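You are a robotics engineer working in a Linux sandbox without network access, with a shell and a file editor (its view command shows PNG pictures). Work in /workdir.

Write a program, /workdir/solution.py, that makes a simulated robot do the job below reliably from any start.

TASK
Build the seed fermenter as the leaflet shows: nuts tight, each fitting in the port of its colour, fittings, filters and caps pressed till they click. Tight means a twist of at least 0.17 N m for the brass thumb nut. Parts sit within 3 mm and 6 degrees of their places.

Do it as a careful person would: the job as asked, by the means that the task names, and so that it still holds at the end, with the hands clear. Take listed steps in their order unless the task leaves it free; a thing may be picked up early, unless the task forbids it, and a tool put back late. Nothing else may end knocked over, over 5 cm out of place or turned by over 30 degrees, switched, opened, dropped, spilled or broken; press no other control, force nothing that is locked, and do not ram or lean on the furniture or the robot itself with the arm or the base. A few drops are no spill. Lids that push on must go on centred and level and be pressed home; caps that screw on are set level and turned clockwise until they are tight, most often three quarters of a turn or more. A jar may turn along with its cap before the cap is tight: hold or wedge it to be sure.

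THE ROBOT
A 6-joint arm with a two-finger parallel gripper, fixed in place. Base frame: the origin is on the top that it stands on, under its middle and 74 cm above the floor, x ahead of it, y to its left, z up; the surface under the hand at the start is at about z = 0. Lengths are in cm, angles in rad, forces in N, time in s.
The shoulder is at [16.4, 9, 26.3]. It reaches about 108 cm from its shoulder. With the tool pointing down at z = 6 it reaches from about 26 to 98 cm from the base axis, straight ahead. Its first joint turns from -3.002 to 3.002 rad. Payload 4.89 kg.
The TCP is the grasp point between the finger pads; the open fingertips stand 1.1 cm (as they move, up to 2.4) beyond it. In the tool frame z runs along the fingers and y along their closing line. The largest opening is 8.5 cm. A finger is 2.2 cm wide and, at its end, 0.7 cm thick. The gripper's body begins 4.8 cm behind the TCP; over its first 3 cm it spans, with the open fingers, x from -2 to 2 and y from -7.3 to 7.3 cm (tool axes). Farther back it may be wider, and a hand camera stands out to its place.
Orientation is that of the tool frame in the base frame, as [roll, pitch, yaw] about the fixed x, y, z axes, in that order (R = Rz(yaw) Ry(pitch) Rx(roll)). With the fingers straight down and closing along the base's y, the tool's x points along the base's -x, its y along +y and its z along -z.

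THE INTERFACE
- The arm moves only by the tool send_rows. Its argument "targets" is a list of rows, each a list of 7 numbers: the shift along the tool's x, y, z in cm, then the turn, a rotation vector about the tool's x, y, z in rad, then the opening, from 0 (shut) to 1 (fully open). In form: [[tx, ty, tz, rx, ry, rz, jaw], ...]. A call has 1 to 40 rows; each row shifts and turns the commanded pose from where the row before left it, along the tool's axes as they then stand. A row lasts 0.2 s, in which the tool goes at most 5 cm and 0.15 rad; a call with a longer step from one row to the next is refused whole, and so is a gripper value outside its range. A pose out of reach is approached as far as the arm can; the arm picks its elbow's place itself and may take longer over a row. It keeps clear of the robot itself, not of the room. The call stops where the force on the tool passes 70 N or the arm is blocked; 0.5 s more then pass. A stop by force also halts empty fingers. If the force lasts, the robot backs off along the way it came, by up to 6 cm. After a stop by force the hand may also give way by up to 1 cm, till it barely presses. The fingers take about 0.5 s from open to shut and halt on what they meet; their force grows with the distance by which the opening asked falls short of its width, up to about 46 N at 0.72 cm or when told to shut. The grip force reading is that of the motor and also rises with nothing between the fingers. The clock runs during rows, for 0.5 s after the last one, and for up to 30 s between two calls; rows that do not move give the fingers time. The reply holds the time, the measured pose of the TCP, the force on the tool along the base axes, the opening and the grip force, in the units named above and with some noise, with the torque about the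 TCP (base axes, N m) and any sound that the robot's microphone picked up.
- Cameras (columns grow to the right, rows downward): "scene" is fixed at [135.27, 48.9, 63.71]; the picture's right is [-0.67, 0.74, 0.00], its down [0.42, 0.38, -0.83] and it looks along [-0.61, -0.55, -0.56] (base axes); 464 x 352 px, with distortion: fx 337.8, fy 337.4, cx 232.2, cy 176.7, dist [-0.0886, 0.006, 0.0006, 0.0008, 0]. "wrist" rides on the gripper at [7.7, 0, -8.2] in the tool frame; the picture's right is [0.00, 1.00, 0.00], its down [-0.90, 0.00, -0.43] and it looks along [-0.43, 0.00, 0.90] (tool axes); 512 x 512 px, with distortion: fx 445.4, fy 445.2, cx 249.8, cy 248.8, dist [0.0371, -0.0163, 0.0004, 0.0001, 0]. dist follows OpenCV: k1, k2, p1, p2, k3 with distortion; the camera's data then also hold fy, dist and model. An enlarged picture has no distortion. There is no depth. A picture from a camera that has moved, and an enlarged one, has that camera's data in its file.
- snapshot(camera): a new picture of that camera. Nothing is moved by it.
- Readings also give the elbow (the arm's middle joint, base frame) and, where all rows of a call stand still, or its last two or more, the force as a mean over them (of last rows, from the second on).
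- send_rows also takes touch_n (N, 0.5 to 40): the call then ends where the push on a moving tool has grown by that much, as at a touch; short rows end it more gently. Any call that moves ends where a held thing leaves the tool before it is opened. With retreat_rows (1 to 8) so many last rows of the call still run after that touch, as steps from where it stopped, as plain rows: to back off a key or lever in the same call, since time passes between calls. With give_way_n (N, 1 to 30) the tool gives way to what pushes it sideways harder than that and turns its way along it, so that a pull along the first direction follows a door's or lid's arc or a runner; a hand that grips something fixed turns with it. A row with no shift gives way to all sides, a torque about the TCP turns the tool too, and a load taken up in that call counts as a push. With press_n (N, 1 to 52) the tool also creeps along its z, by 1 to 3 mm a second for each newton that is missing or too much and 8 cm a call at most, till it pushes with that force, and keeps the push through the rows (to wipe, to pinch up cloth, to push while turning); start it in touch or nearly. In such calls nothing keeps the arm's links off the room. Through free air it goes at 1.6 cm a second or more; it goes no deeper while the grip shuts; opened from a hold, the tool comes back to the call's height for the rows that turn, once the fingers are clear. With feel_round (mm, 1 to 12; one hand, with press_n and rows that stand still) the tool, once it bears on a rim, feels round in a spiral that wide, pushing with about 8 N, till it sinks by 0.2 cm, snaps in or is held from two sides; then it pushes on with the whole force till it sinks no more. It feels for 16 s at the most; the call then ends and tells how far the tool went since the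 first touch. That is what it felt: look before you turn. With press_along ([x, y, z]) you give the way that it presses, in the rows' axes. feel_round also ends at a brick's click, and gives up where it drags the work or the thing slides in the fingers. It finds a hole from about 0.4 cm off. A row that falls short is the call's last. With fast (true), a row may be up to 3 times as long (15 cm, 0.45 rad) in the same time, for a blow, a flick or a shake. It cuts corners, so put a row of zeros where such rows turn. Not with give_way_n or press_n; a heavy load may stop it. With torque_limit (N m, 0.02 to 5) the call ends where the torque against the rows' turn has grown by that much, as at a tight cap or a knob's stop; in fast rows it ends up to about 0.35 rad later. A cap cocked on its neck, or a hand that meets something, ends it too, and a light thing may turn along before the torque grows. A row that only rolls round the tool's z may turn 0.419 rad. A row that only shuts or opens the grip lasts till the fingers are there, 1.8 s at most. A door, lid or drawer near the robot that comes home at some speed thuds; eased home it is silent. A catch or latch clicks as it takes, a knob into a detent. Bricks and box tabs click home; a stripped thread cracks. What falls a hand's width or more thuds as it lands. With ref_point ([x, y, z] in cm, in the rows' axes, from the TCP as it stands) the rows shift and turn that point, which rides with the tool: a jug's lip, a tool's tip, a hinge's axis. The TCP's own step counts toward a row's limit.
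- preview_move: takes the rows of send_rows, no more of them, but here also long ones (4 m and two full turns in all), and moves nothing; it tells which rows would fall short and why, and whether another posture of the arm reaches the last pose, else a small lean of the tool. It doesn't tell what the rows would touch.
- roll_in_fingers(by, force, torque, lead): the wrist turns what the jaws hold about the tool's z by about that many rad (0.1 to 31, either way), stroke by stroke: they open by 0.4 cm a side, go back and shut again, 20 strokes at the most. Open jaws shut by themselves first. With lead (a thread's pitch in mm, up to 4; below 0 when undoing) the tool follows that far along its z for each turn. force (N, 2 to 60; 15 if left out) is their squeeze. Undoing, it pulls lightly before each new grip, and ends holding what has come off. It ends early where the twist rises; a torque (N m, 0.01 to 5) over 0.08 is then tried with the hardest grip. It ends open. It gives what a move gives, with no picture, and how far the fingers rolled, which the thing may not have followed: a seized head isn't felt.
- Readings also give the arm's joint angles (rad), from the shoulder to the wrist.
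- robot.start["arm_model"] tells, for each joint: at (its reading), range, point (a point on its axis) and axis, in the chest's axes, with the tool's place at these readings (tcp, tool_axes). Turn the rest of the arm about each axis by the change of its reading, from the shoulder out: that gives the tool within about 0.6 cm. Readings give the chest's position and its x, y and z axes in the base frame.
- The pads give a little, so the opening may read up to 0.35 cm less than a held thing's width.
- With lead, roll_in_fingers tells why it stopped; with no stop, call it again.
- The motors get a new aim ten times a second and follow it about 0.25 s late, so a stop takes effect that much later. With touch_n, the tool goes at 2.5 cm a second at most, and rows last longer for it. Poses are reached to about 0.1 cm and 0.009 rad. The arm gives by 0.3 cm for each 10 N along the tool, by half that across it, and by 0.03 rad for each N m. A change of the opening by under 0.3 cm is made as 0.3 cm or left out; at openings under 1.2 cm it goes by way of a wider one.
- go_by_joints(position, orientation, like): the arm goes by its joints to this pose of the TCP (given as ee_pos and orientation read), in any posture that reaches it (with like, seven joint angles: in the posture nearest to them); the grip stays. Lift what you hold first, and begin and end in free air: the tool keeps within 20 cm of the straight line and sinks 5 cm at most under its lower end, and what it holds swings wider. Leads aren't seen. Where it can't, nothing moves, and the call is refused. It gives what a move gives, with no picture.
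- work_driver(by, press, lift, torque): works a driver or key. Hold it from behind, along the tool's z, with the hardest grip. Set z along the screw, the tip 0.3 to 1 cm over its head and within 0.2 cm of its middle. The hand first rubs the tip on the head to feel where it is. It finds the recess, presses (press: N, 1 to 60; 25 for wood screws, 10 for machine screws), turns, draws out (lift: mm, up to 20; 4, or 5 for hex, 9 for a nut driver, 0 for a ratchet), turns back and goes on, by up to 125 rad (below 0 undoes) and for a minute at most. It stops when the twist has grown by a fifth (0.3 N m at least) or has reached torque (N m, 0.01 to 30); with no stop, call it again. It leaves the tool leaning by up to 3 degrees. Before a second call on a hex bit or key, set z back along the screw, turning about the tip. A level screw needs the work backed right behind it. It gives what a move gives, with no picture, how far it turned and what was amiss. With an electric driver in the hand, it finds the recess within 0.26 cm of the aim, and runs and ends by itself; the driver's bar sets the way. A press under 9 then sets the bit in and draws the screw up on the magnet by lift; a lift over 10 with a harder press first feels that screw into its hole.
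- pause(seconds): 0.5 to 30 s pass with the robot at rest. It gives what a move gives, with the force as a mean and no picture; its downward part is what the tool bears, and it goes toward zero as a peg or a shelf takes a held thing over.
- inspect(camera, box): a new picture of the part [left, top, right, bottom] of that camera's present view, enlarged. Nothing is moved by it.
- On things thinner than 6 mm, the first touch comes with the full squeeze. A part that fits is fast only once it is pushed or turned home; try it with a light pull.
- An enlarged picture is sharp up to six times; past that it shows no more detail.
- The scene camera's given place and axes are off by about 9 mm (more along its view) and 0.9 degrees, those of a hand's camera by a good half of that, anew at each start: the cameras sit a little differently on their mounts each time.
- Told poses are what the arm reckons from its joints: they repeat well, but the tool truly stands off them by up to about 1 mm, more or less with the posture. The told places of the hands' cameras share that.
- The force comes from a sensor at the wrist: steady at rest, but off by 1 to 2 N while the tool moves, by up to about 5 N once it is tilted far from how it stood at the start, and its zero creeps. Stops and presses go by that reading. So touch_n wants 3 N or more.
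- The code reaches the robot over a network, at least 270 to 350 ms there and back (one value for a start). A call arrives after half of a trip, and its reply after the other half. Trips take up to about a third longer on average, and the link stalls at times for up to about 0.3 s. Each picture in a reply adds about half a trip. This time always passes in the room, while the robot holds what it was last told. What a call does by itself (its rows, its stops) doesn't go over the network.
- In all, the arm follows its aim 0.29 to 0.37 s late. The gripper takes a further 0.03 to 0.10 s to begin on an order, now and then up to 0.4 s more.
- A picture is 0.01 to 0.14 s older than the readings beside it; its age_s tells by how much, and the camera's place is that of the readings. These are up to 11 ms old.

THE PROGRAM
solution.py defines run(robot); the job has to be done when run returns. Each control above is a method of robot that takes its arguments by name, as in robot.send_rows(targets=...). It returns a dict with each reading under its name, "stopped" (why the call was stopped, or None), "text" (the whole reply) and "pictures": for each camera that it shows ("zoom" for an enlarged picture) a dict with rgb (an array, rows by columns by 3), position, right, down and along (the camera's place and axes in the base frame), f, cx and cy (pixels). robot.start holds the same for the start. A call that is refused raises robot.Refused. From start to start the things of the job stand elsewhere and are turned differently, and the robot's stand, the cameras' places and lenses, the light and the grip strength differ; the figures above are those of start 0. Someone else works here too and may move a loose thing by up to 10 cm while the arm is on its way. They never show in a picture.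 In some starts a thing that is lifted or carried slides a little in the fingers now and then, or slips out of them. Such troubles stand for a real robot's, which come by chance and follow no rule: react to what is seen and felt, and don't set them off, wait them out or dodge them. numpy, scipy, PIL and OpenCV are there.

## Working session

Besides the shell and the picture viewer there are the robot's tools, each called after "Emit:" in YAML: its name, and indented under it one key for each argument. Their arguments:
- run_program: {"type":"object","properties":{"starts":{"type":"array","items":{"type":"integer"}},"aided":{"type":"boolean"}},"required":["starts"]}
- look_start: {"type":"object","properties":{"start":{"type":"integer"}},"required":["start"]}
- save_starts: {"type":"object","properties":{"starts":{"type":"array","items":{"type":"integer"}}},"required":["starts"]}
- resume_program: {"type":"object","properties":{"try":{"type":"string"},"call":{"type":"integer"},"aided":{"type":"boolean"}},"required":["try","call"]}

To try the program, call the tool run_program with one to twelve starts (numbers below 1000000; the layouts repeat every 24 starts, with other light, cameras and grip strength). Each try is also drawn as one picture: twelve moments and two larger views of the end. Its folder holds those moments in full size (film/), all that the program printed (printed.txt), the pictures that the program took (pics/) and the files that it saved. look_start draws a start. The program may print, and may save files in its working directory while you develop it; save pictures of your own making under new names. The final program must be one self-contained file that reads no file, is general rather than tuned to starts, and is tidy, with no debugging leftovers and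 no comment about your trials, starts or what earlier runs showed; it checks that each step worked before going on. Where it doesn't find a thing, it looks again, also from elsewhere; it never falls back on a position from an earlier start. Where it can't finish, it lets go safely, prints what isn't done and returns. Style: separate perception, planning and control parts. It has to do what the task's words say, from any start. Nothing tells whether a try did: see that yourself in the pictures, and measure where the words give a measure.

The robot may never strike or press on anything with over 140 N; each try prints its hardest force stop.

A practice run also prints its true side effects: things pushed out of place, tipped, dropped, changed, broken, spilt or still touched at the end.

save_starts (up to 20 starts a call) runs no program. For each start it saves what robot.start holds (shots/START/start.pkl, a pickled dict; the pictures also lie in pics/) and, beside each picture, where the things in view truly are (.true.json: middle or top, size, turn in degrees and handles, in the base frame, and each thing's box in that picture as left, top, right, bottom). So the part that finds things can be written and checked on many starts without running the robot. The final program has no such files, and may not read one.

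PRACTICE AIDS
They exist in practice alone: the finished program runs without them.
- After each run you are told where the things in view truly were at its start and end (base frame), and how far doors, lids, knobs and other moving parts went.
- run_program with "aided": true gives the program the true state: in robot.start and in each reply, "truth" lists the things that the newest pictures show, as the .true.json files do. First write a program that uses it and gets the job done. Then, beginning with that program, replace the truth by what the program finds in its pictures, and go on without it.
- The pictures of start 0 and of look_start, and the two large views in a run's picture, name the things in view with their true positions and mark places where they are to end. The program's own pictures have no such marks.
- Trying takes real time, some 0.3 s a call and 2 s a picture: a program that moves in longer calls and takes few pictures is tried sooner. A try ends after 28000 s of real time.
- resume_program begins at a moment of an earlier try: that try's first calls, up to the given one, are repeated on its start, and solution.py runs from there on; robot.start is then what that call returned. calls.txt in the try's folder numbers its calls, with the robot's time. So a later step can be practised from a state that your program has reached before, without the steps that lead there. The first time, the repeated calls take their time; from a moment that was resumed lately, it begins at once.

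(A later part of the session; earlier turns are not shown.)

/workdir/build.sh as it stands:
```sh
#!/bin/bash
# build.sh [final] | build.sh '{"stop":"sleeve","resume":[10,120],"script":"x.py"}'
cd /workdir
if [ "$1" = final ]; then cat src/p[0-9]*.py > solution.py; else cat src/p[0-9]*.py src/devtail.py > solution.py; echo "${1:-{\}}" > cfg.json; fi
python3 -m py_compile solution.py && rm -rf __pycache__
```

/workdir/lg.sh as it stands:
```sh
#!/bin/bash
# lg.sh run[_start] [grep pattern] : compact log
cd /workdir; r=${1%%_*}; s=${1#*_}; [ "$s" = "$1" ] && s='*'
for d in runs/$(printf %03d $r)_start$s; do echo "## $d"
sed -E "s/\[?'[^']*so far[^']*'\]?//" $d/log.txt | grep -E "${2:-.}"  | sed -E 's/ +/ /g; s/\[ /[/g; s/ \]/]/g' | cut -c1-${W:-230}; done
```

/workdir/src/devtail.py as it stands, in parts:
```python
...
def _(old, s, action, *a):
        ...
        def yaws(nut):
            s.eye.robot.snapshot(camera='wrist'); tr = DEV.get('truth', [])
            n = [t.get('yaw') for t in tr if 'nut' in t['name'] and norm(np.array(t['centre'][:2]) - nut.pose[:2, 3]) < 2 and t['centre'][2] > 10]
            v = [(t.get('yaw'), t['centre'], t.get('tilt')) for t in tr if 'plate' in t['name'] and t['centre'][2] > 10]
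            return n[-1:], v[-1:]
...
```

```bash
cd /workdir; cat src/p2_vision.py
```

```text
# ------------------------------------------------------------------------------------------------
# Perception
# ------------------------------------------------------------------------------------------------

GOOD_FIT, SURE_FIT = 0.35, 0.6
CAMERA_PITCH = np.radians(25.5)
MOUNT = frame((7.69, 0, -8.16), turn((0, -CAMERA_PITCH, 0)) @ turn(np.pi / 2 * UP))
HUES = {'red': (3, 9, 0.45), 'orange': (21, 8, 0.45), 'beige': (34, 14, 0.15), 'brass': (42, 12, 0.3),
        'yellow': (47, 10, 0.5), 'green': (132, 25, 0.3), 'teal': (184, 20, 0.25), 'blue': (221, 16, 0.5),
        'purple': (268, 25, 0.25)}


def fingertip(opening):
    """How far the fingertips stand beyond the TCP at this opening."""
    return np.sqrt(5.75 ** 2 - (opening / 2 - 0.57) ** 2) - 3.3


def ramp(value, low, high):
    return np.clip((value - low) / (high - low), 0, 1)


def tint(rgb, colour):
    """For each pixel, given as a multiple of the bench's colour, how much it looks like this colour, from 0 to 1."""
    hue, saturation, value = cv2.split(cv2.cvtColor(rgb.astype(np.float32), cv2.COLOR_RGB2HSV))
    if colour == 'white':
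        return ramp(saturation, 0.25, 0.15) * ramp(value, 0.95, 1.2)
    if colour == 'steel':
        return ramp(saturation, 0.3, 0.18) * ramp(value, 0.3, 0.5)
    if colour == 'black':
        return ramp(value, 0.75, 0.45) * ramp(saturation * value, 0.14, 0.07)
    centre, spread, least = HUES[colour]
    return np.exp(-(wrap(hue - centre, 360) / spread) ** 4) * ramp(saturation, least - 0.08, least + 0.08)


def likeness(rgb, bench, colour):
    """The tint in a light that shows the bench as given. An overexposed channel may be brighter than it reads."""
    return np.maximum(tint(rgb / bench, colour), tint(np.where(rgb > 250, (330, 285, 285), rgb) / bench, colour))


def sample(image, at):
    at = at.astype(np.float32)
    return cv2.remap(image, at[..., 0], at[..., 1], cv2.INTER_LINEAR, borderMode=cv2.BORDER_CONSTANT)


def edge_tensor(rgb, blur):
    """Edge power and its two parts by direction (cos 2a, sin 2a), and the power that mere grain reaches."""
    image = cv2.GaussianBlur(22 * np.sqrt(rgb.astype(np.float32) + 8), (0, 0), blur)
    gx, gy = cv2.Sobel(image, -1, 1, 0, scale=0.125), cv2.Sobel(image, -1, 0, 1, scale=0.125)
    xx, yy, xy = (gx * gx).mean(2), (gy * gy).mean(2), (gx * gy).mean(2)
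    grain = max(9 * float(np.percentile((xx + yy)[::3, ::3], 40)), (1.2 / blur) ** 2)
    return np.dstack([xx + yy, xx - yy, 2 * xy]), grain


class View:
    """An undistorted picture of the wrist camera, with the tool's pose and opening when it was taken."""

    def __init__(self, picture, opening):
        self.rgb, self.opening = picture['rgb'], opening
        self.focal, self.centre = picture['f'], np.array([picture['cx'], picture['cy']])
        self.size = np.array(self.rgb.shape[1::-1])
        axes = Rotation.from_matrix(np.array([picture['right'], picture['down'], picture['along']]).T)
        self.tool = frame(picture['position'], axes.as_matrix()) @ inverse(MOUNT)
        self.tensors = {}

    def pixels(self, in_camera):
        return in_camera[..., :2] / np.maximum(in_camera[..., 2:], 0.1) * self.focal + self.centre

    def tensor(self, blur):
        if blur not in self.tensors:
            self.tensors[blur] = edge_tensor(self.rgb, blur)
        return self.tensors[blur]

    def behind_fingers(self, in_tool, eye):
        """Which points, in the tool frame, the fingers hide from an eye at this place."""
        ray = in_tool - eye
        ray = np.where(abs(ray) < 1e-6, 1e-6, ray)
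        half, tip = self.opening / 2, fingertip(self.opening)
        hidden = np.zeros(in_tool.shape[:-1], bool)
        for side in (1, -1):
            for x, outer, end in ((1.18, 1.2, tip + 0.08), (2.0, 3.2, tip - 3.4)):
                a = (np.array([-x, side * (half - 0.03), -8]) - eye) / ray
                b = (np.array([x, side * (half + outer), end]) - eye) / ray
                hidden |= np.minimum(a, b).max(-1) < np.minimum(np.maximum(a, b).min(-1), 1)
        return hidden


class Sight:
    """A shape's edges in one view.

    place(x) gives the shape's pose in the camera's frame for the unknowns x; veil tells which points, in
    that frame, something else hides.
    """

    def __init__(self, view, shape, place, veil):
        self.view, self.shape, self.place, self.veil = view, shape, place, veil
        self.at = self.normal = self.double = self.scale = self.stretch = self.slope = None

    def linearise(self, x):
        """Projects the edges, and notes how they move with the unknowns. False if too few are in view."""
        pose, view = self.place(x), self.view
        eye = inverse(pose)[:3, 3]
        points, tangents = self.shape.edges(eye, 7 * norm(eye) / view.focal)
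        seen = apply(pose, points)
        at = view.pixels(seen)
        keep = (at > 3).all(1) & (at < view.size - 4).all(1) & (seen[:, 2] > 1) & ~self.veil(seen)
        points, self.at, self.scale = points[keep], at[keep], view.focal / seen[keep, 2]
        along = view.pixels(apply(pose, points + 0.01 * tangents[keep])) - self.at
        self.normal = along[:, ::-1] * [1, -1] / np.maximum(norm(along, axis=1), 1e-9)[:, None]
        self.stretch = norm(along, axis=1) / (0.01 * self.scale)
        self.double = np.c_[self.normal[:, 0] ** 2 - self.normal[:, 1] ** 2, 2 * self.normal.prod(1)]
        self.slope = np.stack([(view.pixels(apply(self.place(x + step), points)) - self.at) / 1e-4
                               for step in 1e-4 * np.eye(len(x))], 2)
        return len(points) >= 10

    def pace(self):
        """How far each edge point moves across its edge, in cm, for a unit of each unknown."""
        return np.einsum('ni,nik->nk', self.normal, self.slope) / self.scale[:, None]

    def agreement(self, steps, width):
        """For each trial step of the unknowns, how well edges of the right direction lie within this width."""
        tensor, grain = self.view.tensor(1.2)
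        field = tensor[..., 1:] / (tensor[..., :1] + grain)
        field = cv2.GaussianBlur(field, (0, 0), max(width * np.median(self.scale), 0.5))
        few = slice(None, None, len(self.at) * len(steps) // 500000 + 1)
        return np.concatenate([
            (sample(field, self.at[few] + np.einsum('nik,mk->mni', self.slope[few], part)) * self.double[few])
            .sum(2).mean(1) for part in np.array_split(steps, len(steps) // 2000 + 1)])

    def offsets(self, width):
        """From each edge point to the picture's best edge within about this width: its distance and its worth."""
        reach = max(2.5 * width * np.median(self.scale), 3)
        tensor, grain = self.view.tensor(1.2 if reach < 16 else 2.4)
        steps = np.linspace(-reach, reach, int(np.clip(3 * reach, 15, 61)))
        across = sample(tensor, self.at[:, None] + steps[None, :, None] * self.normal[:, None])
        strength = np.sqrt(np.maximum((across[..., 1:] * self.double[:, None]).sum(2), 0))
        left, mid, right = strength[:, :-2], strength[:, 1:-1], strength[:, 2:]
        worth = np.where((mid >= left) & (mid > right), mid ** 2 / (across[:, 1:-1, 0] + grain), 0)
        best = np.argmax(worth * np.sqrt(mid) * np.exp(-0.5 * (2.5 * steps[1:-1] / reach) ** 2), 1)
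        pick = np.arange(len(best)), best
        curve = np.minimum(left[pick] - 2 * mid[pick] + right[pick], -1e-6)
        pixels = steps[1:-1][best] + np.clip(0.5 * (left[pick] - right[pick]) / curve, -0.5, 0.5) * (steps[1] - steps[0])
        return pixels / self.scale, ramp(worth[pick], 0.25, 0.75)


def search(sight, x, spans):
    """The best of ever finer grids of the unknowns round x; spans gives the half range of each."""
    x, spans = np.array(x, float), np.array(spans, float)
    count = 12 if np.count_nonzero(spans) < 4 else 6
    for _ in range(4):
        if not sight.linearise(x):
            break
        pace = np.maximum(np.sqrt((sight.pace() ** 2).mean(0)), 1e-6)
        width = max((spans * pace).max() / count, 0.02)
        axes = [np.linspace(-span, span, 2 * int(np.ceil(span * p / width)) + 1) for span, p in zip(spans, pace)]
        steps = np.stack(np.meshgrid(*axes), -1).reshape(-1, len(x))
        x += steps[np.argmax(sight.agreement(steps, 0.7 * width))]
        if width < 0.035:
            break
        spans = np.minimum(spans, 2.5 * width / pace)
    return x


def refine(sights, x, spread, widths=(0.06, 0.04, 0.025, 0.015)):
    """Robust least squares on the edges' offsets, with the unknowns expected within spread of zero.

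    Returns the unknowns and the share of the edges that the pictures confirm.
    """
    x, prior, quality = np.array(x, float), np.diag(1 / np.square(spread)), 0.0
    for width in widths:
        usable = [sight for sight in sights if sight.linearise(x)]
        if not usable:
            return x, 0.0
        pace = np.vstack([sight.pace() for sight in usable])
        gap, worth = np.hstack([sight.offsets(width) for sight in usable])
        limit = np.maximum(width, 1 / np.concatenate([sight.scale for sight in usable]))
        step = np.zeros(len(x))
        for _ in range(4):
            weight = worth / (1 + ((gap - pace @ step) / limit) ** 2) ** 2 / (3 * limit) ** 2
            step = np.linalg.solve(pace.T @ (pace * weight[:, None]) + prior, pace.T @ (weight * gap) - prior @ x)
        x += step
        quality = float(np.mean(worth * (abs(gap - pace @ step) < 1.3 * limit)))
    return x, quality


class Eye:
    """The wrist camera: takes views and fits the parts' shapes to them."""

    CELL = 0.1

    def __init__(self, lens, arm):
        self.arm = arm
        self.focal, self.centre, self.size = lens['f'], np.array([lens['cx'], lens['cy']]), len(lens['rgb'])
        self.mount = MOUNT.copy()
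        self.bench = 0.0
        self.bench_colour = np.full(3, 150.0)

    def camera(self, view):
        return view.tool @ self.mount

    def look(self, point=None, radius=None):
        """A view of this radius round the point, or of all that the camera sees."""
        box = [0, 0, self.size, self.size]
        if point is not None:
            x, y, depth = apply(inverse(self.arm.pose @ self.mount), point)
            depth = max(depth, 1.0)
            half = self.focal * radius / depth * (1 + (x * x + y * y) / depth ** 2)
            half = np.clip(half, self.size / 12, self.size / 2 - 1)
            centre = np.clip(self.centre + self.focal * np.array([x, y]) / depth, half, self.size - 1 - half)
            box = [int(v) for v in (*(centre - half), *(centre + half))]
        view = View(self.arm.call('inspect', camera='wrist', box=box)['pictures']['zoom'], self.arm.opening)
        self.arm.correct(view.tool)
        return view

    def sees(self, view, point, radius):
        """Whether all within this radius of the point is in the view, clear of the fingers."""
        points = apply(inverse(self.camera(view)), point + radius * np.array([(1, 0, 0), (-1, 0, 0), (0, 1, 0), (0, -1, 0)]))
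        at = view.pixels(points)
        return (at > 0).all() and (at < view.size).all() and not self.veil(view, ())(points).any()

    def note_bench(self, view):
        """Learns in what colour the light shows the bench, which fills most of this view."""
        pixels = view.rgb[::4, ::4].reshape(-1, 3).astype(float)
        grey = pixels[(np.ptp(pixels, axis=1) < 0.25 * pixels.max(1)) & (pixels.max(1) > 50)]
        self.bench_colour = np.median(grey if len(grey) > 100 else pixels, 0)

    def veil(self, view, others):
        """A test for points in the camera's frame: do the fingers or these other things hide them?"""
        frames = [(thing.kind, inverse(thing.pose) @ self.camera(view)) for thing in others if thing.pose is not None]

        def hidden(points):
            result = view.behind_fingers(apply(self.mount, points), self.mount[:3, 3])
            for kind, into in frames:
                result |= kind.shape.hides(apply(into, points), into[:3, 3], 0.03)
            return result
        return hidden

    def fit(self, shape, pose, views, spread, spans=None, others=(), axes=np.eye(3), pivot=None, widths=(0.06, 0.04, 0.025, 0.015)):
        """Fits the shape, starting from this pose. Returns its pose and the share of its edges that was found.

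        spread tells how far it may be off, spans how far to search: three shifts and three turns along these axes.
        """
        free = np.flatnonzero(spread)

        def posed(x):
            change = np.zeros(6)
            change[free] = x
            return moved(pose, axes @ change[:3], axes @ change[3:], pivot)

        def sight(view):
            into = inverse(self.camera(view))
            return Sight(view, shape, lambda x: into @ posed(x), self.veil(view, others))

        sights = [sight(view) for view in views]
        x = np.zeros(len(free)) if spans is None else search(sights[0], np.zeros(len(free)), np.array(spans)[free])
        x, quality = refine(sights, x, np.array(spread)[free], widths)
        return posed(x), quality

    def fit_held(self, kind, view, held):
        """Fits a part between the fingers, starting from this pose in the tool frame.

        One view hardly tells how far off a thing is, so the fit that needs the least sliding is preferred:
        none, then sliding by its weight, then any.
        """
        start, pivot, across = view.tool @ held, apply(view.tool, (0, 0, 1.8)), view.tool[:3, 1]
        axes = np.c_[unit(np.cross(across, UP)), across, np.cross(unit(np.cross(across, UP)), across)]
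        spin = bool(kind.period) or start[2, 2] < 0.95

        def fit(pose, spread, spans, doubt):
            pose, quality = self.fit(kind.whole or kind.shape, pose, [view], spread, spans, (), axes, pivot)
            return quality - doubt, pose, quality

        fits = [fit(start, (0.05, 0.03, 0.08, 0.01 if kind.wall else 0.003, 0.03, 0.02 * spin), None, 0)]
        if fits[0][0] < SURE_FIT:
            sags = np.sign(held[1, 3]) * np.array([0, -0.2, -0.4, -0.6]) if kind.wall else [0]
            spins = np.arange(-4, 5) * 0.3 / kind.radius if kind.period else [0]
            turns = (0.3 if kind.wall else 0.005, 0.3, 0.1 * spin)
            for sag, pitch, angle in product(sags, (0, -0.3, 0.3), spins):
                other = moved(start, spin=axes @ (sag, pitch, 0), pivot=pivot) @ upright((0, 0, 0), angle)
                fits += [fit(other, (0.03, 0.05, 1, *turns), (0.1, 0, 0.8, 0.1 * bool(kind.wall), 0.17, 0), 0.05),
                         fit(other, (1, 0.05, 1, *turns), (0.8, 0, 0.8, 0, 0.17, 0), 0.15)]
        return max(fits, key=lambda fit: fit[0])[1:]

    def stood_up(self, pose, view, height):
        """The pose upright, moved along the line of sight to this height."""
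        eye = self.camera(view)[:3, 3]
        return upright(eye + (pose[:3, 3] - eye) * (height - eye[2]) / (pose[2, 3] - eye[2]), yaw_of(pose))

    def orient(self, kind, pose, view, others):
        """The pose, turned about its axis as the view best shows it."""
        into = inverse(self.camera(view))
        sight = Sight(view, kind.shape, lambda x: into @ pose @ upright((0, 0, 0), x[0]), self.veil(view, others))
        steps = np.linspace(-0.09, 0.09, 13)[:, None]
        scores = [(score, yaw + step[0]) for yaw in np.arange(0, kind.period, 0.18) if sight.linearise(np.array([yaw]))
                  for score, step in zip(sight.agreement(steps, 0.08), steps)]
        return pose @ upright((0, 0, 0), max(scores, default=(0, 0))[1])

    def key(self, kind, pose, views):
        """Of the three turns at which a part with three studs or holes nearly fits, the one that the views bear out."""
        poses = [pose]
        for spans in ((2.5, 2.5, 0, 0, 0, 0.2), (0.3, 0.3, 0, 0, 0, 0.2)):
            poses += [self.fit(kind.shape, pose @ upright((0, 0, 0), angle), views, (2, 2, 1, 0.003, 0.003, 0.2), spans,
                               widths=(0.2, 0.1, 0.06, 0.04))[0] for angle in np.radians([0, 120, 240])]
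            pose = max(poses, key=lambda pose: self.evidence(kind.shape, pose, views, ()))
        return pose

    def sight_axes(self, view, point):
        """Axes whose z runs along the view's line of sight through the point."""
        return turn(-lean_of(frame(axes=np.outer(unit(point - self.camera(view)[:3, 3]), UP))))

    def evidence(self, shape, pose, views, others):
        """How much more of the shape's edges these views bear out than chance would."""
        total = 0.0
        for view in views:
            sight = Sight(view, shape, lambda x, view=view: inverse(self.camera(view)) @ pose, self.veil(view, others))
            if sight.linearise(np.zeros(1)):
                gap, worth = sight.offsets(0.03)
                total += (worth * (abs(gap) < np.maximum(0.035, 1.3 / sight.scale)) - GOOD_FIT) @ sight.stretch
        return total

    def attitudes(self, kind, point, view, others):
        """Poses at any lean that fit the view with the part's heart near the point; the best come first."""
        shape, axes, span = kind.whole or kind.shape, self.sight_axes(view, point), min(0.3 + 0.5 * kind.size, 2)
        leans = np.arange(0, 76, 15) if kind.radius > 3 else np.arange(0, kind.most_lean + 1, 30)
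        spins = np.arange(0, np.pi / 3 if kind is PLATE else kind.period or 0.1, 0.36)
        starts = [frame(point, turn((*polar(lean, toward), 0))) @ upright((0, 0, 0), spin) @ frame(-kind.heart)
                  for lean, spin in product(np.radians(leans), spins)
                  for toward in np.linspace(0, 2 * np.pi, int(16 * np.sin(lean)) + 1, endpoint=False)]
        poses = [self.fit(shape, start, [view], (2, 2, 0.5, 0.15, 0.15, 0.3), (span, span, 0, 0, 0, 0.2), others,
                          axes, point, (0.1, 0.06, 0.04))[0] for start in starts]
        return sorted(poses, key=lambda pose: -self.evidence(shape, pose, [view], others))

    def strays(self, view, kind, others):
        """Lines of sight, likeliest first, to things of the kind's colour that stand out from what is around them."""
        camera = self.camera(view)
        size = kind.radius * view.focal * -camera[2, 2] / (camera[2, 3] - self.bench)
        around = cv2.medianBlur(view.rgb, min(int(3 * size) + 10, 127) * 2 + 1) + 20.0
        weight = ramp((abs(view.rgb + 20.0 - around) / around).max(2), 0.06, 0.25).astype(np.float32)
        weight *= likeness(view.rgb, self.bench_colour, kind.colour)
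        for other in others:
            known = np.zeros(weight.shape, np.uint8)
            corners = view.pixels(apply(inverse(camera) @ other.pose, other.kind.skin[:, :3]))
            cv2.fillConvexPoly(known, cv2.convexHull(np.clip(corners, -3000, 3000).astype(np.int32)), 1)
            own = 0.2 if other.kind.radius > 3 else likeness(view.rgb, self.bench_colour, other.kind.colour)
            weight *= 1 - cv2.dilate(known, np.ones((5, 5))) * (0.6 + 0.35 * own)
        score = cv2.GaussianBlur(weight, (0, 0), 0.75 * size)
        peaks = np.argwhere((score >= cv2.dilate(score, np.ones((2 * int(size) + 1,) * 2))) & (score > 0.06))
        return [camera[:3, :3] @ unit(np.r_[(peak[::-1] - view.centre) / view.focal, 1])
                for peak in sorted(peaks, key=lambda peak: -score[tuple(peak)])]

    def calibrate(self, sightings, span):
        """Finds how the camera truly sits on the hand, from (thing, views) seen from several sides.

        The things may be as far as span from their poses. Returns their true poses and the quality of the fit.
        """
        def posed(index, x):
            change = x[6 + 4 * index:]
            return moved(sightings[index][0].pose, change[:3], change[3] * UP)

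        def mounted(x):
            return self.mount @ frame(x[:3], turn(x[3:6]))

        def sight(index, view):
            return Sight(view, sightings[index][0].kind.shape,
                         lambda x: inverse(view.tool @ mounted(x)) @ posed(index, x), self.veil(view, ()))

        def bearings(pose, marks):
            points = apply(pose, marks)
            return 1000 * (points[:, :2] / points[:, 2:]).ravel()

        spread = np.array([0.5] * 3 + [0.015] * 3 + [1, 1, 0.5, 0.1] * len(sightings))
        rows, gaps = [], []
        for index, (thing, views) in enumerate(sightings):
            marks = np.array([(x, y, z) for x, y, z, _ in thing.kind.shape.circles])
            fits = [self.fit(thing.kind.shape, thing.pose, [view], (3, 3, 1, 0.02, 0.02, 0.1), (span, span, 0, 0, 0, 0.05),
                             widths=(0.2, 0.1, 0.06, 0.04, 0.025)) for view in views]
            for view, (pose, quality) in zip(views, fits):
                if quality > 0.7 * max(fit[1] for fit in fits):
                    place = sight(index, view).place
                    start = bearings(place(0 * spread), marks)
                    rows.append(np.array([(bearings(place(step), marks) - start) / 1e-4 for step in 1e-4 * np.eye(len(spread))]).T)
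                    gaps.append(bearings(inverse(self.camera(view)) @ pose, marks) - start)
        if len(rows) < 4:
            raise Trouble('too few good views to calibrate the camera')
        pace = np.vstack(rows)
        x = np.linalg.solve(pace.T @ pace + np.diag(1 / spread ** 2), pace.T @ np.concatenate(gaps))
        x, quality = refine([sight(index, view) for index, (_, views) in enumerate(sightings) for view in views],
                            x, spread, (0.08, 0.05, 0.03, 0.02, 0.015))
        poses = [posed(index, x) for index in range(len(sightings))]
        self.mount = mounted(x)
        return poses, quality

    def colour_share(self, view, pose, patch, colour, others=()):
        """How much of a ring-shaped patch (inner radius, outer radius, height) at this pose has the colour."""
        inner, outer, height = patch
        radii, angles = np.meshgrid(np.linspace(inner, outer, 7)[1:-1], np.linspace(0, 6.2, 32))
        points = apply(inverse(self.camera(view)) @ pose, np.c_[(*polar(radii.ravel(), angles.ravel()),
                                                                 np.full(radii.size, height))])
        at = view.pixels(points)
        seen = (at > 0).all(1) & (at < view.size - 1).all(1) & ~self.veil(view, others)(points)
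        if seen.sum() < 10:
            return 0.0
        pixels = sample(view.rgb, at[None, seen])
        glare = (pixels.max(2) > 245) & (colour != 'white')
        return float(np.average(likeness(pixels, self.bench_colour, colour), weights=np.where(glare, 0.05, 1)))

    def plan_view(self, view, grid, height):
        """The picture as if seen from straight above, true to scale at this height, and where it is valid."""
        points = apply(inverse(self.camera(view)), np.dstack([grid, np.full(grid.shape[:2], height)]))
        at = view.pixels(points)
        valid = (at > 1).all(2) & (at < view.size - 2).all(2) & (points[..., 2] > 1)
        return sample(view.rgb, at), cv2.erode(valid.astype(np.float32), np.ones((5, 5)))

    def footprint(self, view):
        """A grid of the places (x, y) on the bench that the view covers."""
        camera = self.camera(view)
        corners = np.array([(0, 0), (1, 0), (0, 1), (1, 1)]) * view.size
        rays = np.c_[(corners - view.centre) / view.focal, np.ones(4)] @ camera[:3, :3].T
        ends = camera[:2, 3] + rays[:, :2] * ((camera[2, 3] - self.bench) / np.maximum(-rays[:, 2], 0.75))[:, None]
        low, high = np.minimum(ends.min(0), camera[:2, 3]), np.maximum(ends.max(0), camera[:2, 3])
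        return np.dstack(np.meshgrid(np.arange(low[0], high[0], self.CELL), np.arange(low[1], high[1], self.CELL)))

    def spot(self, view, kind, foot, count=12):
        """The likeliest places in the view for a part of this kind that stands upright at this height."""
        grid = self.footprint(view)

        def disc(radius):
            steps = np.arange(-int(radius / self.CELL) - 3, int(radius / self.CELL) + 4) * self.CELL
            x, y = np.meshgrid(steps, steps)
            return np.hypot(x, y), np.arctan2(y, x)

        def spread_over(image, kernel):
            return cv2.filter2D(image, cv2.CV_32F, kernel.astype(np.float32), borderType=cv2.BORDER_CONSTANT)

        edges = 0
        for radius, height in kind.signs:
            rgb, valid = self.plan_view(view, grid, foot + height)
            tensor, _ = edge_tensor(rgb, 0.7)
            field = tensor[..., 1:] / (tensor[..., :1] + 16) * valid[..., None]
            far, angle = disc(radius)
            ring = np.exp(-0.5 * ((far - radius) / (0.06 + 0.015 * radius)) ** 2)
            ring /= ring.sum() * len(kind.signs)
            edges += spread_over(field[..., 0], ring * np.cos(2 * angle))
            edges += spread_over(field[..., 1], ring * np.sin(2 * angle))
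        inner, outer, height = kind.patch
        rgb, valid = self.plan_view(view, grid, foot + height)
        far, _ = disc(outer)
        face = (far >= inner) & (far <= outer)
        colour = spread_over(likeness(rgb, self.bench_colour, kind.colour) * valid, face / face.sum())
        score = (np.maximum(edges, 0) + 0.1) * colour
        peaks = np.argwhere((score >= cv2.dilate(score, np.ones((15, 15)))) & (score > 0.22))
        peaks = sorted(peaks, key=lambda peak: -score[tuple(peak)])[:count]
        return [np.r_[grid[row, column], foot] for row, column in peaks]
```

```bash
cd /workdir; sed -i 's/s.eye.robot.snapshot/s.arm.robot.snapshot/' src/devtail.py; ./build.sh '{"probe":0.5}'; python3 -c "import ast;ast.parse(open('solution.py').read())"
```

```text
(no output)
```

Emit:
run_program:
  starts: [48,49,53,55,58,59]
  aided: true

```text
start 48: the program ran to its end; ended at 1101 s after 627 calls; force stops 0; side effects: none; picture: runs/033_start48/film.png
truly, at the start (base frame, cm): fermenter vessel middle [72.0, -1.3, 7.5], turned 172.0 degrees; steel turbine middle [92.5, 2.4, 1.2], turned 173.0 degrees; white spacer sleeve middle [85.9, 1.9, 1.0], turned -148.0 degrees; teal impeller middle [97.8, 8.9, 1.2], turned 157.0 degrees; red seal ring middle [110.8, -2.2, 0.6], turned -161.0 degrees; beige head plate middle [93.1, -10.7, 1.7], turned -179.0 degrees; purple spindle cap middle [97.9, 0.1, 0.7], turned -149.0 degrees; brass thumb nut middle [63.8, 12.2, 0.9], turned -179.0 degrees; brass thumb nut middle [50.7, -6.5, 0.9], turned -173.0 degrees; brass thumb nut middle [41.4, -2.5, 0.9], turned -144.0 degrees; red acidity probe middle [39.3, -18.7, 7.1], turned 169.0 degrees; blue oxygen probe middle [56.6, -22.0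, 7.1], turned 169.0 degrees; yellow temperature sensor middle [43.6, -19.5, 7.0], turned 169.0 degrees; green air sparger middle [34.9, -17.9, 7.5], turned 169.0 degrees; orange sample pipe middle [52.2, -21.2, 7.0], turned 169.0 degrees; black blanking bung middle [60.9, -22.8, 9.8], turned 169.0 degrees
truly, at the end (base frame, cm): fermenter vessel middle [71.9, -1.6, 7.5], turned 170.0 degrees; steel turbine middle [72.0, -1.6, 5.2], turned 167.0 degrees; red seal ring middle [71.9, -1.6, 12.2], turned -172.0 degrees; beige head plate middle [71.7, -2.6, 14.5], turned 170.0 degrees; purple spindle cap middle [71.9, -1.6, 11.6], turned -155.0 degrees; brass thumb nut middle [70.8, -8.1, 14.8], turned 105.0 degrees; brass thumb nut middle [78.3, 0.2, 14.8], turned -158.0 degrees; brass thumb nut middle [66.5, 2.2, 14.8], turned 56.0 degrees; blue oxygen probe middle [56.6, -22.0, 7.1], turned 169.0 degrees; green air sparger middle [34.9, -17.9, 7.5], turned 169.0 degrees; orange sample pipe middle [52.2, -21.2, 7.0], turned 169.0 degrees; black blanking bung middle [60.9, -22.8, 9.8], turned 169.0 degrees; green inlet filter middle [56.9, 7.2, 1.5], turned -153.0 degrees; orange sample cap middle [53.9, 12.2, 0.9], turned -148.0 degrees; finned condenser middle [47.9, -20.4, 11.2], turned 169.0 degrees; white exhaust filter middle [49.4, 3.4, 1.5], turned -152.0 degrees

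start 49: the program ran to its end; ended at 1298 s after 667 calls; force stops 0; side effects: none; picture: runs/033_start49/film.png
truly, at the start (base frame, cm): fermenter vessel middle [71.1, -7.6, 7.5], turned -177.0 degrees; steel turbine middle [86.0, 15.1, 1.2], turned 167.0 degrees; white spacer sleeve middle [80.6, 12.7, 1.0], turned -179.0 degrees; teal impeller middle [97.1, 6.4, 1.2], turned -172.0 degrees; red seal ring middle [109.9, -0.2, 0.6], turned 178.0 degrees; beige head plate middle [91.4, -8.1, 1.7], turned -155.0 degrees; purple spindle cap middle [103.3, 8.6, 0.7], turned -175.0 degrees; brass thumb nut middle [52.8, -2.3, 0.9], turned 152.0 degrees; brass thumb nut middle [53.4, -8.5, 0.9], turned 161.0 degrees; brass thumb nut middle [46.8, 5.5, 0.9], turned -179.0 degrees; red acidity probe middle [34.7, -19.5, 7.1], turned 180.0 degrees; blue oxygen probe middle [52.3, -19.5, 7.1], turned 180.0 degrees; yellow temperature sensor middle [39.1, -19.5, 7.0], turned 180.0 degrees; green air sparger middle [30.3, -19.5, 7.5], turned 180.0 degrees; orange sample pipe middle [47.9, -19.5, 7.0], turned 180.0 degrees; black blanking bung middle [56.7, -19.5, 9.8], turned 180.0 degrees
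truly, at the end (base frame, cm): fermenter vessel middle [71.1, -7.8, 7.5], turned -178.0 degrees; steel turbine middle [71.1, -7.8, 5.2], turned 127.0 degrees; red seal ring middle [71.1, -7.9, 12.2], turned 164.0 degrees; beige head plate middle [71.1, -8.9, 14.5], turned -178.0 degrees; purple spindle cap middle [71.1, -7.8, 11.6], turned 167.0 degrees; brass thumb nut middle [77.0, -4.9, 14.8], turned 148.0 degrees; brass thumb nut middle [65.0, -5.2, 14.8], turned 32.0 degrees; red acidity probe middle [34.7, -19.5, 7.1], turned 180.0 degrees; blue oxygen probe middle [52.3, -19.5, 7.1], turned 180.0 degrees; yellow temperature sensor middle [39.1, -19.5, 7.0], turned 180.0 degrees; green air sparger middle [30.3, -19.5, 7.5], turned 180.0 degrees; orange sample pipe middle [47.9, -19.5, 7.0], turned 180.0 degrees; black blanking bung middle [56.7, -19.5, 9.8], turned 180.0 degrees; green inlet filter middle [67.0, 4.8, 1.5], turned -148.0 degrees; orange sample cap middle [52.0, 4.5, 0.9], turned -142.0 degrees; finned condenser middle [43.5, -19.5, 11.2], turned 180.0 degrees

start 53: the program ran to its end; ended at 1219 s after 652 calls; force stops 0; side effects: none; picture: runs/033_start53/film.png
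truly, at the start (base frame, cm): fermenter vessel middle [70.2, -5.3, 7.5], turned 172.0 degrees; steel turbine middle [78.8, 14.9, 1.2], turned 152.0 degrees; white spacer sleeve middle [82.4, 6.9, 1.0], turned 153.0 degrees; teal impeller middle [93.6, 5.1, 1.2], turned 160.0 degrees; red seal ring middle [106.6, -5.6, 0.6], turned 160.0 degrees; beige head plate middle [89.4, -7.6, 1.7], turned 179.0 degrees; purple spindle cap middle [103.7, 8.2, 0.7], turned 177.0 degrees; brass thumb nut middle [64.1, 13.9, 0.9], turned -174.0 degrees; brass thumb nut middle [63.5, 6.8, 0.9], turned 178.0 degrees; brass thumb nut middle [56.9, 15.5, 0.9], turned -149.0 degrees; red acidity probe middle [33.3, -12.0, 7.1], turned -173.0 degrees; blue oxygen probe middle [50.8, -10.0, 7.1], turned -173.0 degrees; yellow temperature sensor middle [37.7, -11.5, 7.0], turned -173.0 degrees; green air sparger middle [29.0, -12.6, 7.5], turned -173.0 degrees; orange sample pipe middle [46.4, -10.5, 7.0], turned -173.0 degrees; black blanking bung middle [55.2, -9.5, 9.8], turned -173.0 degrees
truly, at the end (base frame, cm): fermenter vessel middle [70.2, -5.6, 7.5], turned 169.0 degrees; steel turbine middle [70.2, -5.6, 5.2], turned 119.0 degrees; red seal ring middle [70.2, -5.6, 12.2], turned 155.0 degrees; beige head plate middle [70.0, -6.6, 14.5], turned 169.0 degrees; purple spindle cap middle [70.2, -5.6, 11.6], turned 159.0 degrees; brass thumb nut middle [69.0, -12.1, 14.8], turned 102.0 degrees; brass thumb nut middle [76.6, -4.0, 14.8], turned 168.0 degrees; brass thumb nut middle [64.9, -1.7, 14.8], turned 27.0 degrees; red acidity probe middle [33.3, -12.0, 7.1], turned -173.0 degrees; blue oxygen probe middle [50.8, -10.0, 7.1], turned -173.0 degrees; green air sparger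 middle [29.0, -12.6, 7.5], turned -173.0 degrees; black blanking bung middle [55.2, -9.5, 9.8], turned -173.0 degrees; green inlet filter middle [54.5, 8.1, 1.5], turned -156.0 degrees; orange sample cap middle [58.4, -0.7, 0.9], turned -145.0 degrees; white exhaust filter middle [52.8, -1.3, 1.5], turned -148.0 degrees; probe holder middle [42.1, -11.0, 4.6], turned -173.0 degrees

start 55: the program ran to its end; ended at 1167 s after 661 calls; force stops 0; side effects: none; picture: runs/033_start55/film.png
truly, at the start (base frame, cm): fermenter vessel middle [69.3, -0.7, 7.5], turned 176.0 degrees; steel turbine middle [82.2, 10.3, 1.2], turned -180.0 degrees; white spacer sleeve middle [80.2, 15.0, 1.0], turned -148.0 degrees; teal impeller middle [97.0, 14.8, 1.2], turned -173.0 degrees; red seal ring middle [108.9, -0.8, 0.6], turned 160.0 degrees; beige head plate middle [92.5, -2.7, 1.7], turned 180.0 degrees; purple spindle cap middle [103.5, 16.6, 0.7], turned 166.0 degrees; brass thumb nut middle [55.8, -5.0, 0.9], turned 162.0 degrees; brass thumb nut middle [64.9, 11.9, 0.9], turned 178.0 degrees; brass thumb nut middle [57.4, 2.1, 0.9], turned 154.0 degrees; red acidity probe middle [36.6, -17.5, 7.1], turned 170.0 degrees; blue oxygen probe middle [53.9, -20.6, 7.1], turned 170.0 degrees; yellow temperature sensor middle [40.9, -18.3, 7.0], turned 170.0 degrees; green air sparger middle [32.2, -16.7, 7.5], turned 170.0 degrees; orange sample pipe middle [49.6, -19.8, 7.0], turned 170.0 degrees; black blanking bung middle [58.2, -21.4, 9.8], turned 170.0 degrees
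truly, at the end (base frame, cm): fermenter vessel middle [69.3, -0.9, 7.5], turned 173.0 degrees; red seal ring middle [69.3, -1.0, 12.2], turned 154.0 degrees; beige head plate middle [69.1, -1.9, 14.5], turned 173.0 degrees; purple spindle cap middle [69.3, -0.9, 11.6], turned 149.0 degrees; brass thumb nut middle [68.5, -7.4, 14.8], turned 106.0 degrees; brass thumb nut middle [75.5, 1.2, 14.8], turned 164.0 degrees; brass thumb nut middle [63.7, 2.6, 14.8], turned 3.0 degrees; blue oxygen probe middle [53.9, -20.6, 7.1], turned 170.0 degrees; yellow temperature sensor middle [40.9, -18.3, 7.0], turned 170.0 degrees; orange sample pipe middle [49.6, -19.8, 7.0], turned 170.0 degrees; black blanking bung middle [58.2, -21.4, 9.8], turned 170.0 degrees; green inlet filter middle [50.5, 4.0, 1.5], turned -162.0 degrees; orange sample cap middle [50.5, 8.3, 0.9], turned -160.0 degrees; finned condenser middle [45.2, -19.0, 11.2], turned 170.0 degrees; white exhaust filter middle [43.5, 12.1, 1.5], turned -154.0 degrees; probe holder middle [45.2, -19.0, 4.6], turned 170.0 degrees

start 58: the program ran to its end; ended at 1238 s after 632 calls; force stops 0; side effects: none; picture: runs/033_start58/film.png
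truly, at the start (base frame, cm): fermenter vessel middle [70.9, -6.6, 7.5], turned 177.0 degrees; steel turbine middle [84.8, 11.8, 1.2], turned 151.0 degrees; white spacer sleeve middle [95.5, 3.2, 1.0], turned -167.0 degrees; teal impeller middle [97.7, 12.6, 1.2], turned 162.0 degrees; red seal ring middle [109.4, 1.2, 0.6], turned -179.0 degrees; beige head plate middle [91.8, -9.6, 1.7], turned -179.0 degrees; purple spindle cap middle [105.5, 9.3, 0.7], turned 160.0 degrees; brass thumb nut middle [68.4, 5.8, 0.9], turned -155.0 degrees; brass thumb nut middle [51.3, 3.3, 0.9], turned 148.0 degrees; brass thumb nut middle [58.5, -3.6, 0.9], turned -177.0 degrees; red acidity probe middle [34.1, -13.4, 7.1], turned 166.0 degrees; blue oxygen probe middle [51.2, -17.6, 7.1], turned 166.0 degrees; yellow temperature sensor middle [38.4, -14.4, 7.0], turned 166.0 degrees; green air sparger middle [29.9, -12.4, 7.5], turned 166.0 degrees; orange sample pipe middle [47.0, -16.5, 7.0], turned 166.0 degrees; black blanking bung middle [55.5, -18.6, 9.8], turned 166.0 degrees
truly, at the end (base frame, cm): fermenter vessel middle [70.7, -6.6, 7.5], turned 176.0 degrees; red seal ring middle [70.8, -6.6, 12.2], turned 168.0 degrees; beige head plate middle [70.6, -7.7, 14.5], turned 176.0 degrees; purple spindle cap middle [70.7, -6.6, 11.6], turned 147.0 degrees; brass thumb nut middle [76.9, -4.3, 14.8], turned -155.0 degrees; brass thumb nut middle [65.0, -3.4, 14.8], turned -22.0 degrees; brass thumb nut middle [70.3, -13.2, 14.8], turned 102.0 degrees; blue oxygen probe middle [51.2, -17.6, 7.1], turned 166.0 degrees; orange sample pipe middle [47.0, -16.5, 7.0], turned 166.0 degrees; black blanking bung middle [55.5, -18.6, 9.8], turned 166.0 degrees; green inlet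 filter middle [56.6, 8.2, 1.5], turned -168.0 degrees; orange sample cap middle [60.8, 7.4, 0.9], turned 168.0 degrees; white exhaust filter middle [43.4, 1.2, 1.5], turned 180.0 degrees; probe holder middle [42.7, -15.5, 4.6], turned 166.0 degrees; fermenter leaflet middle [92.8, -30.5, 13.3], turned -176.0 degrees

start 59: the program ran to its end; ended at 1180 s after 647 calls; force stops 0; side effects: none; picture: runs/033_start59/film.png
truly, at the start (base frame, cm): fermenter vessel middle [71.3, -3.8, 7.5], turned -160.0 degrees; steel turbine middle [85.6, 13.5, 1.2], turned -153.0 degrees; white spacer sleeve middle [93.6, 5.8, 1.0], turned -141.0 degrees; teal impeller middle [100.3, 10.2, 1.2], turned -156.0 degrees; red seal ring middle [111.1, 1.3, 0.6], turned 166.0 degrees; beige head plate middle [94.6, -8.8, 1.7], turned 176.0 degrees; purple spindle cap middle [108.9, 12.4, 0.7], turned 159.0 degrees; brass thumb nut middle [71.0, 10.8, 0.9], turned -170.0 degrees; brass thumb nut middle [62.4, 10.8, 0.9], turned -179.0 degrees; brass thumb nut middle [55.4, 16.2, 0.9], turned 144.0 degrees; red acidity probe middle [34.5, -13.6, 7.1], turned -168.0 degrees; blue oxygen probe middle [51.8, -10.1, 7.1], turned -168.0 degrees; yellow temperature sensor middle [38.8, -12.7, 7.0], turned -168.0 degrees; green air sparger middle [30.2, -14.5, 7.5], turned -168.0 degrees; orange sample pipe middle [47.5, -11.0, 7.0], turned -168.0 degrees; black blanking bung middle [56.1, -9.2, 9.8], turned -168.0 degrees
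truly, at the end (base frame, cm): fermenter vessel middle [71.3, -3.9, 7.5], turned -161.0 degrees; steel turbine middle [71.3, -3.8, 5.2], turned -163.0 degrees; red seal ring middle [71.4, -3.9, 12.2], turned 154.0 degrees; beige head plate middle [71.6, -4.9, 14.5], turned -162.0 degrees; purple spindle cap middle [71.3, -3.9, 11.6], turned 148.0 degrees; brass thumb nut middle [73.4, -10.1, 14.8], turned 105.0 degrees; brass thumb nut middle [76.1, 0.7, 14.8], turned -169.0 degrees; brass thumb nut middle [64.8, -3.1, 14.8], turned -36.0 degrees; red acidity probe middle [34.5, -13.6, 7.1], turned -168.0 degrees; blue oxygen probe middle [51.8, -10.1, 7.1], turned -168.0 degrees; yellow temperature sensor middle [38.8, -12.7, 7.0], turned -168.0 degrees; green air sparger middle [30.2, -14.5, 7.5], turned -168.0 degrees; orange sample pipe middle [47.5, -11.0, 7.0], turned -168.0 degrees; black blanking bung middle [56.1, -9.2, 9.8], turned -168.0 degrees; green inlet filter middle [53.3, 6.4, 1.5], turned 170.0 degrees; orange sample cap middle [47.8, 9.7, 0.9], turned 141.0 degrees
```

```bash
cd /workdir; W=250 ./lg.sh 33 'PROBE|crack'
```

```text
## runs/033_start48
[515|2005] PROBE zero -0.00 -0.01 ([129.0], [(171.0, [71.7, -2.5, 14.5], 0)]) ([106.0], [(171.0, [71.7, -2.5, 14.5], 0)])
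[515|2005] PROBE T [-0.03 -0.07 0.02 0.09 0.07 0.08 0.05 0.16 0.1 0.11 0.14 0.11 0.13 0.12 0.15]
[515|2005] PROBE Y [130, 130, 129, 128, 126, 125, 123, 120, 118, 116, 114, 112, 110, 108, 106]
[549|2090] PROBE zero -0.01 0.00 ([-153.0], [(171.0, [71.7, -2.5, 14.5], 0)]) ([-158.0], [(170.0, [71.7, -2.6, 14.5], 0)])
[549|2090] PROBE T [-0.01 0.07 0.29 0.5]
[549|2090] PROBE Y [-154, -156, -158, -158]
[627|2385] PROBE zero 0.01 0.00 ([57.0], [(170.0, [71.7, -2.6, 14.5], 0)]) ([56.0], [(170.0, [71.7, -2.6, 14.5], 0)])
[627|2385] PROBE T [0.17 0.3 0.4 0.31 0.27 0.16 0.14 0.08 0. 0.03 -0.09 0.04 0.12 0.24 0.3]
[627|2385] PROBE Y [57, 57, 56, 56, 56, 56, 56, 56, 56, 56, 56, 56, 56, 56, 56]
## runs/033_start49
[511|2083] PROBE zero 0.03 0.03 ([123.0], [(-178.0, [71.1, -8.8, 14.5], 0)]) ([101.0], [(-178.0, [71.1, -8.8, 14.5], 0)])
[511|2083] PROBE T [-0.03 0.01 -0.02 0.05 0.1 0.1 0.09 0.12 0.11 0.12 0.11 0.12 0.13 0.17 0.13]
[511|2083] PROBE Y [123, 123, 123, 122, 121, 120, 118, 116, 114, 112, 110, 108, 106, 103, 101]
[589|2443] PROBE zero 0.04 0.03 ([149.0], [(-178.0, [71.1, -8.8, 14.5], 0)]) ([147.0], [(-179.0, [71.1, -8.9, 14.5], 0)])
[589|2443] PROBE T [0.01 0.29 0.27 0.23 0.21 0.18 0.13 0.02 0.03 0.14 0.28 0.38 0.42 0.41 0.36]
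[589|2443] PROBE Y [149, 148, 148, 148, 148, 148, 148, 148, 148, 148, 147, 147, 147, 147, 147]
[667|2784] PROBE zero 0.03 0.04 ([32.0], [(-179.0, [71.1, -8.9, 14.5], 0)]) ([32.0], [(-178.0, [71.1, -8.9, 14.5], 0)])
[667|2784] PROBE T [-0.03 0.03 -0.05 -0.06 -0.12 0.08 0.21 0.29 0.27 0.33 0.3 0.26 0.2 0.12 0.1]
[667|2784] PROBE Y [32, 32, 32, 32, 33, 33, 33, 33, 32, 32, 32, 32, 32, 32, 32]
## runs/033_start53
[536|2014] PROBE zero 0.02 0.01 ([127.0], [(170.0, [70.0, -6.5, 14.5], 0)]) ([102.0], [(169.0, [70.0, -6.6, 14.5], 0)])
[536|2014] PROBE T [-0.09 0.06 -0.01 0.02 0.05 -0.01 -0.05 0.09 0.12 0.15 0.1 0.15 0.12 0.14 0.13]
[536|2014] PROBE Y [128, 127, 126, 125, 123, 121, 119, 117, 115, 113, 111, 108, 106, 104, 102]
[574|2124] PROBE zero 0.01 0.01 ([174.0], [(169.0, [70.0, -6.6, 14.5], 0)]) ([168.0], [(169.0, [70.0, -6.6, 14.5], 0)])
[574|2124] PROBE T [0.04 0.05 0.05 0.49 0.54]
[574|2124] PROBE Y [173, 171, 168, 168, 168]
[652|2448] PROBE zero 0.03 0.01 ([30.0], [(169.0, [70.0, -6.6, 14.5], 0)]) ([27.0], [(169.0, [70.0, -6.6, 14.5], 0)])
[652|2448] PROBE T [0.09 0.18 0.01 0.08 0.04 -0.16 -0.1 -0.1 0.09 0.22 0.24 0.3 0.26 0.25 0.25]
[652|2448] PROBE Y [30, 30, 30, 30, 30, 30, 30, 30, 30, 30, 30, 29, 28, 28, 27]
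## runs/033_start55
[505|2029] PROBE zero 0.02 -0.01 ([132.0], [(175.0, [69.1, -1.8, 14.5], 0)]) ([107.0], [(174.0, [69.1, -1.9, 14.5], 0)])
[505|2029] PROBE T [-0.05 -0.02 0.08 0.07 0.12 0.06 0.12 0.1 0.12 0.1 0.12 0.14 0.11 0.13 0.13]
[505|2029] PROBE Y [133, 132, 131, 129, 127, 125, 123, 121, 119, 117, 115, 113, 111, 109, 107]
[583|2326] PROBE zero -0.01 -0.00 ([167.0], [(174.0, [69.1, -1.9, 14.5], 0)]) ([164.0], [(173.0, [69.1, -1.9, 14.5], 0)])
[583|2326] PROBE T [-0.02 0.01 0.02 0.08 0.21 0.33 0.39 0.45 0.4 0.35 0.22 0.27 0.24 0.18 0.1]
[583|2326] PROBE Y [167, 166, 165, 165, 165, 165, 165, 165, 165, 165, 165, 164, 164, 164, 164]
[661|2631] PROBE zero 0.00 -0.03 ([5.0], [(173.0, [69.1, -1.9, 14.5], 0)]) ([3.0], [(173.0, [69.1, -1.9, 14.5], 0)])
[661|2631] PROBE T [-0.05 0.04 0.08 0.04 0.04 0.03 -0.1 0.02 0.1 0.23 0.26 0.23 0.19 0.24 0.16]
[661|2631] PROBE Y [5, 5, 5, 5, 5, 5, 5, 5, 5, 5, 4, 4, 4, 3, 3]
## runs/033_start58
[524|2073] PROBE zero 0.00 -0.02 ([131.0], [(177.0, [70.7, -7.6, 14.5], 0)]) ([102.0], [(176.0, [70.6, -7.7, 14.5], 0)])
[524|2073] PROBE T [-0.02 0.01 -0.02 0.11 0.1 0.11 0.13 0.11 0.05 0.16 0.05 0.12 0.13 0.17 0.1]
[524|2073] PROBE Y [131, 129, 127, 125, 123, 121, 119, 117, 114, 113, 110, 108, 106, 104, 102]
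[554|2153] PROBE zero -0.01 -0.01 ([-152.0], [(176.0, [70.6, -7.7, 14.5], 0)]) ([-155.0], [(176.0, [70.6, -7.7, 14.5], 0)])
[554|2153] PROBE T [-0. 0.05 0.54]
[554|2153] PROBE Y [-153, -155, -155]
[632|2495] PROBE zero -0.01 -0.02 ([-18.0], [(176.0, [70.6, -7.7, 14.5], 0)]) ([-22.0], [(176.0, [70.6, -7.7, 14.5], 0)])
[632|2495] PROBE T [-0.15 -0.24 0.04 0.16 0.28 0.32 0.28 0.29 0.25 0.13 0.06 0.25 0.24 0.01 -0.12]
[632|2495] PROBE Y [-17, -17, -17, -18, -18, -19, -20, -21, -21, -22, -22, -22, -22, -22, -22]
## runs/033_start59
[515|1905] PROBE zero 0.02 0.04 ([129.0], [(-161.0, [71.6, -4.9, 14.5], 0)]) ([105.0], [(-161.0, [71.6, -4.9, 14.5], 0)])
[515|1905] PROBE T [-0.06 -0.05 0.06 0.08 0.01 0.08 0.06 0.12 0.1 0.12 0.11 0.12 0.1 0.14 0.15]
[515|1905] PROBE Y [129, 129, 129, 127, 125, 123, 121, 119, 117, 115, 113, 110, 109, 107, 105]
[569|2093] PROBE zero 0.02 0.01 ([-164.0], [(-161.0, [71.6, -4.9, 14.5], 0)]) ([-169.0], [(-161.0, [71.6, -4.9, 14.5], 0)])
[569|2093] PROBE T [-0.02 0.02 0.03 0.12 0.03 0.18 0.31 0.44 0.55]
[569|2093] PROBE Y [-164, -167, -169, -169, -169, -169, -169, -169, -169]
[647|2411] PROBE zero 0.03 0.01 ([-32.0], [(-161.0, [71.6, -4.9, 14.5], 0)]) ([-36.0], [(-162.0, [71.6, -4.9, 14.5], 0)])
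[647|2411] PROBE T [0.06 0.19 0.1 0.22 0.15 -0.07 -0.04 -0.05 -0.07 0.11 0.18 0.28 0.22 0.27 0.31]
[647|2411] PROBE Y [-32, -33, -33, -33, -33, -33, -33, -33, -33, -33, -33, -34, -34, -35, -36]
```

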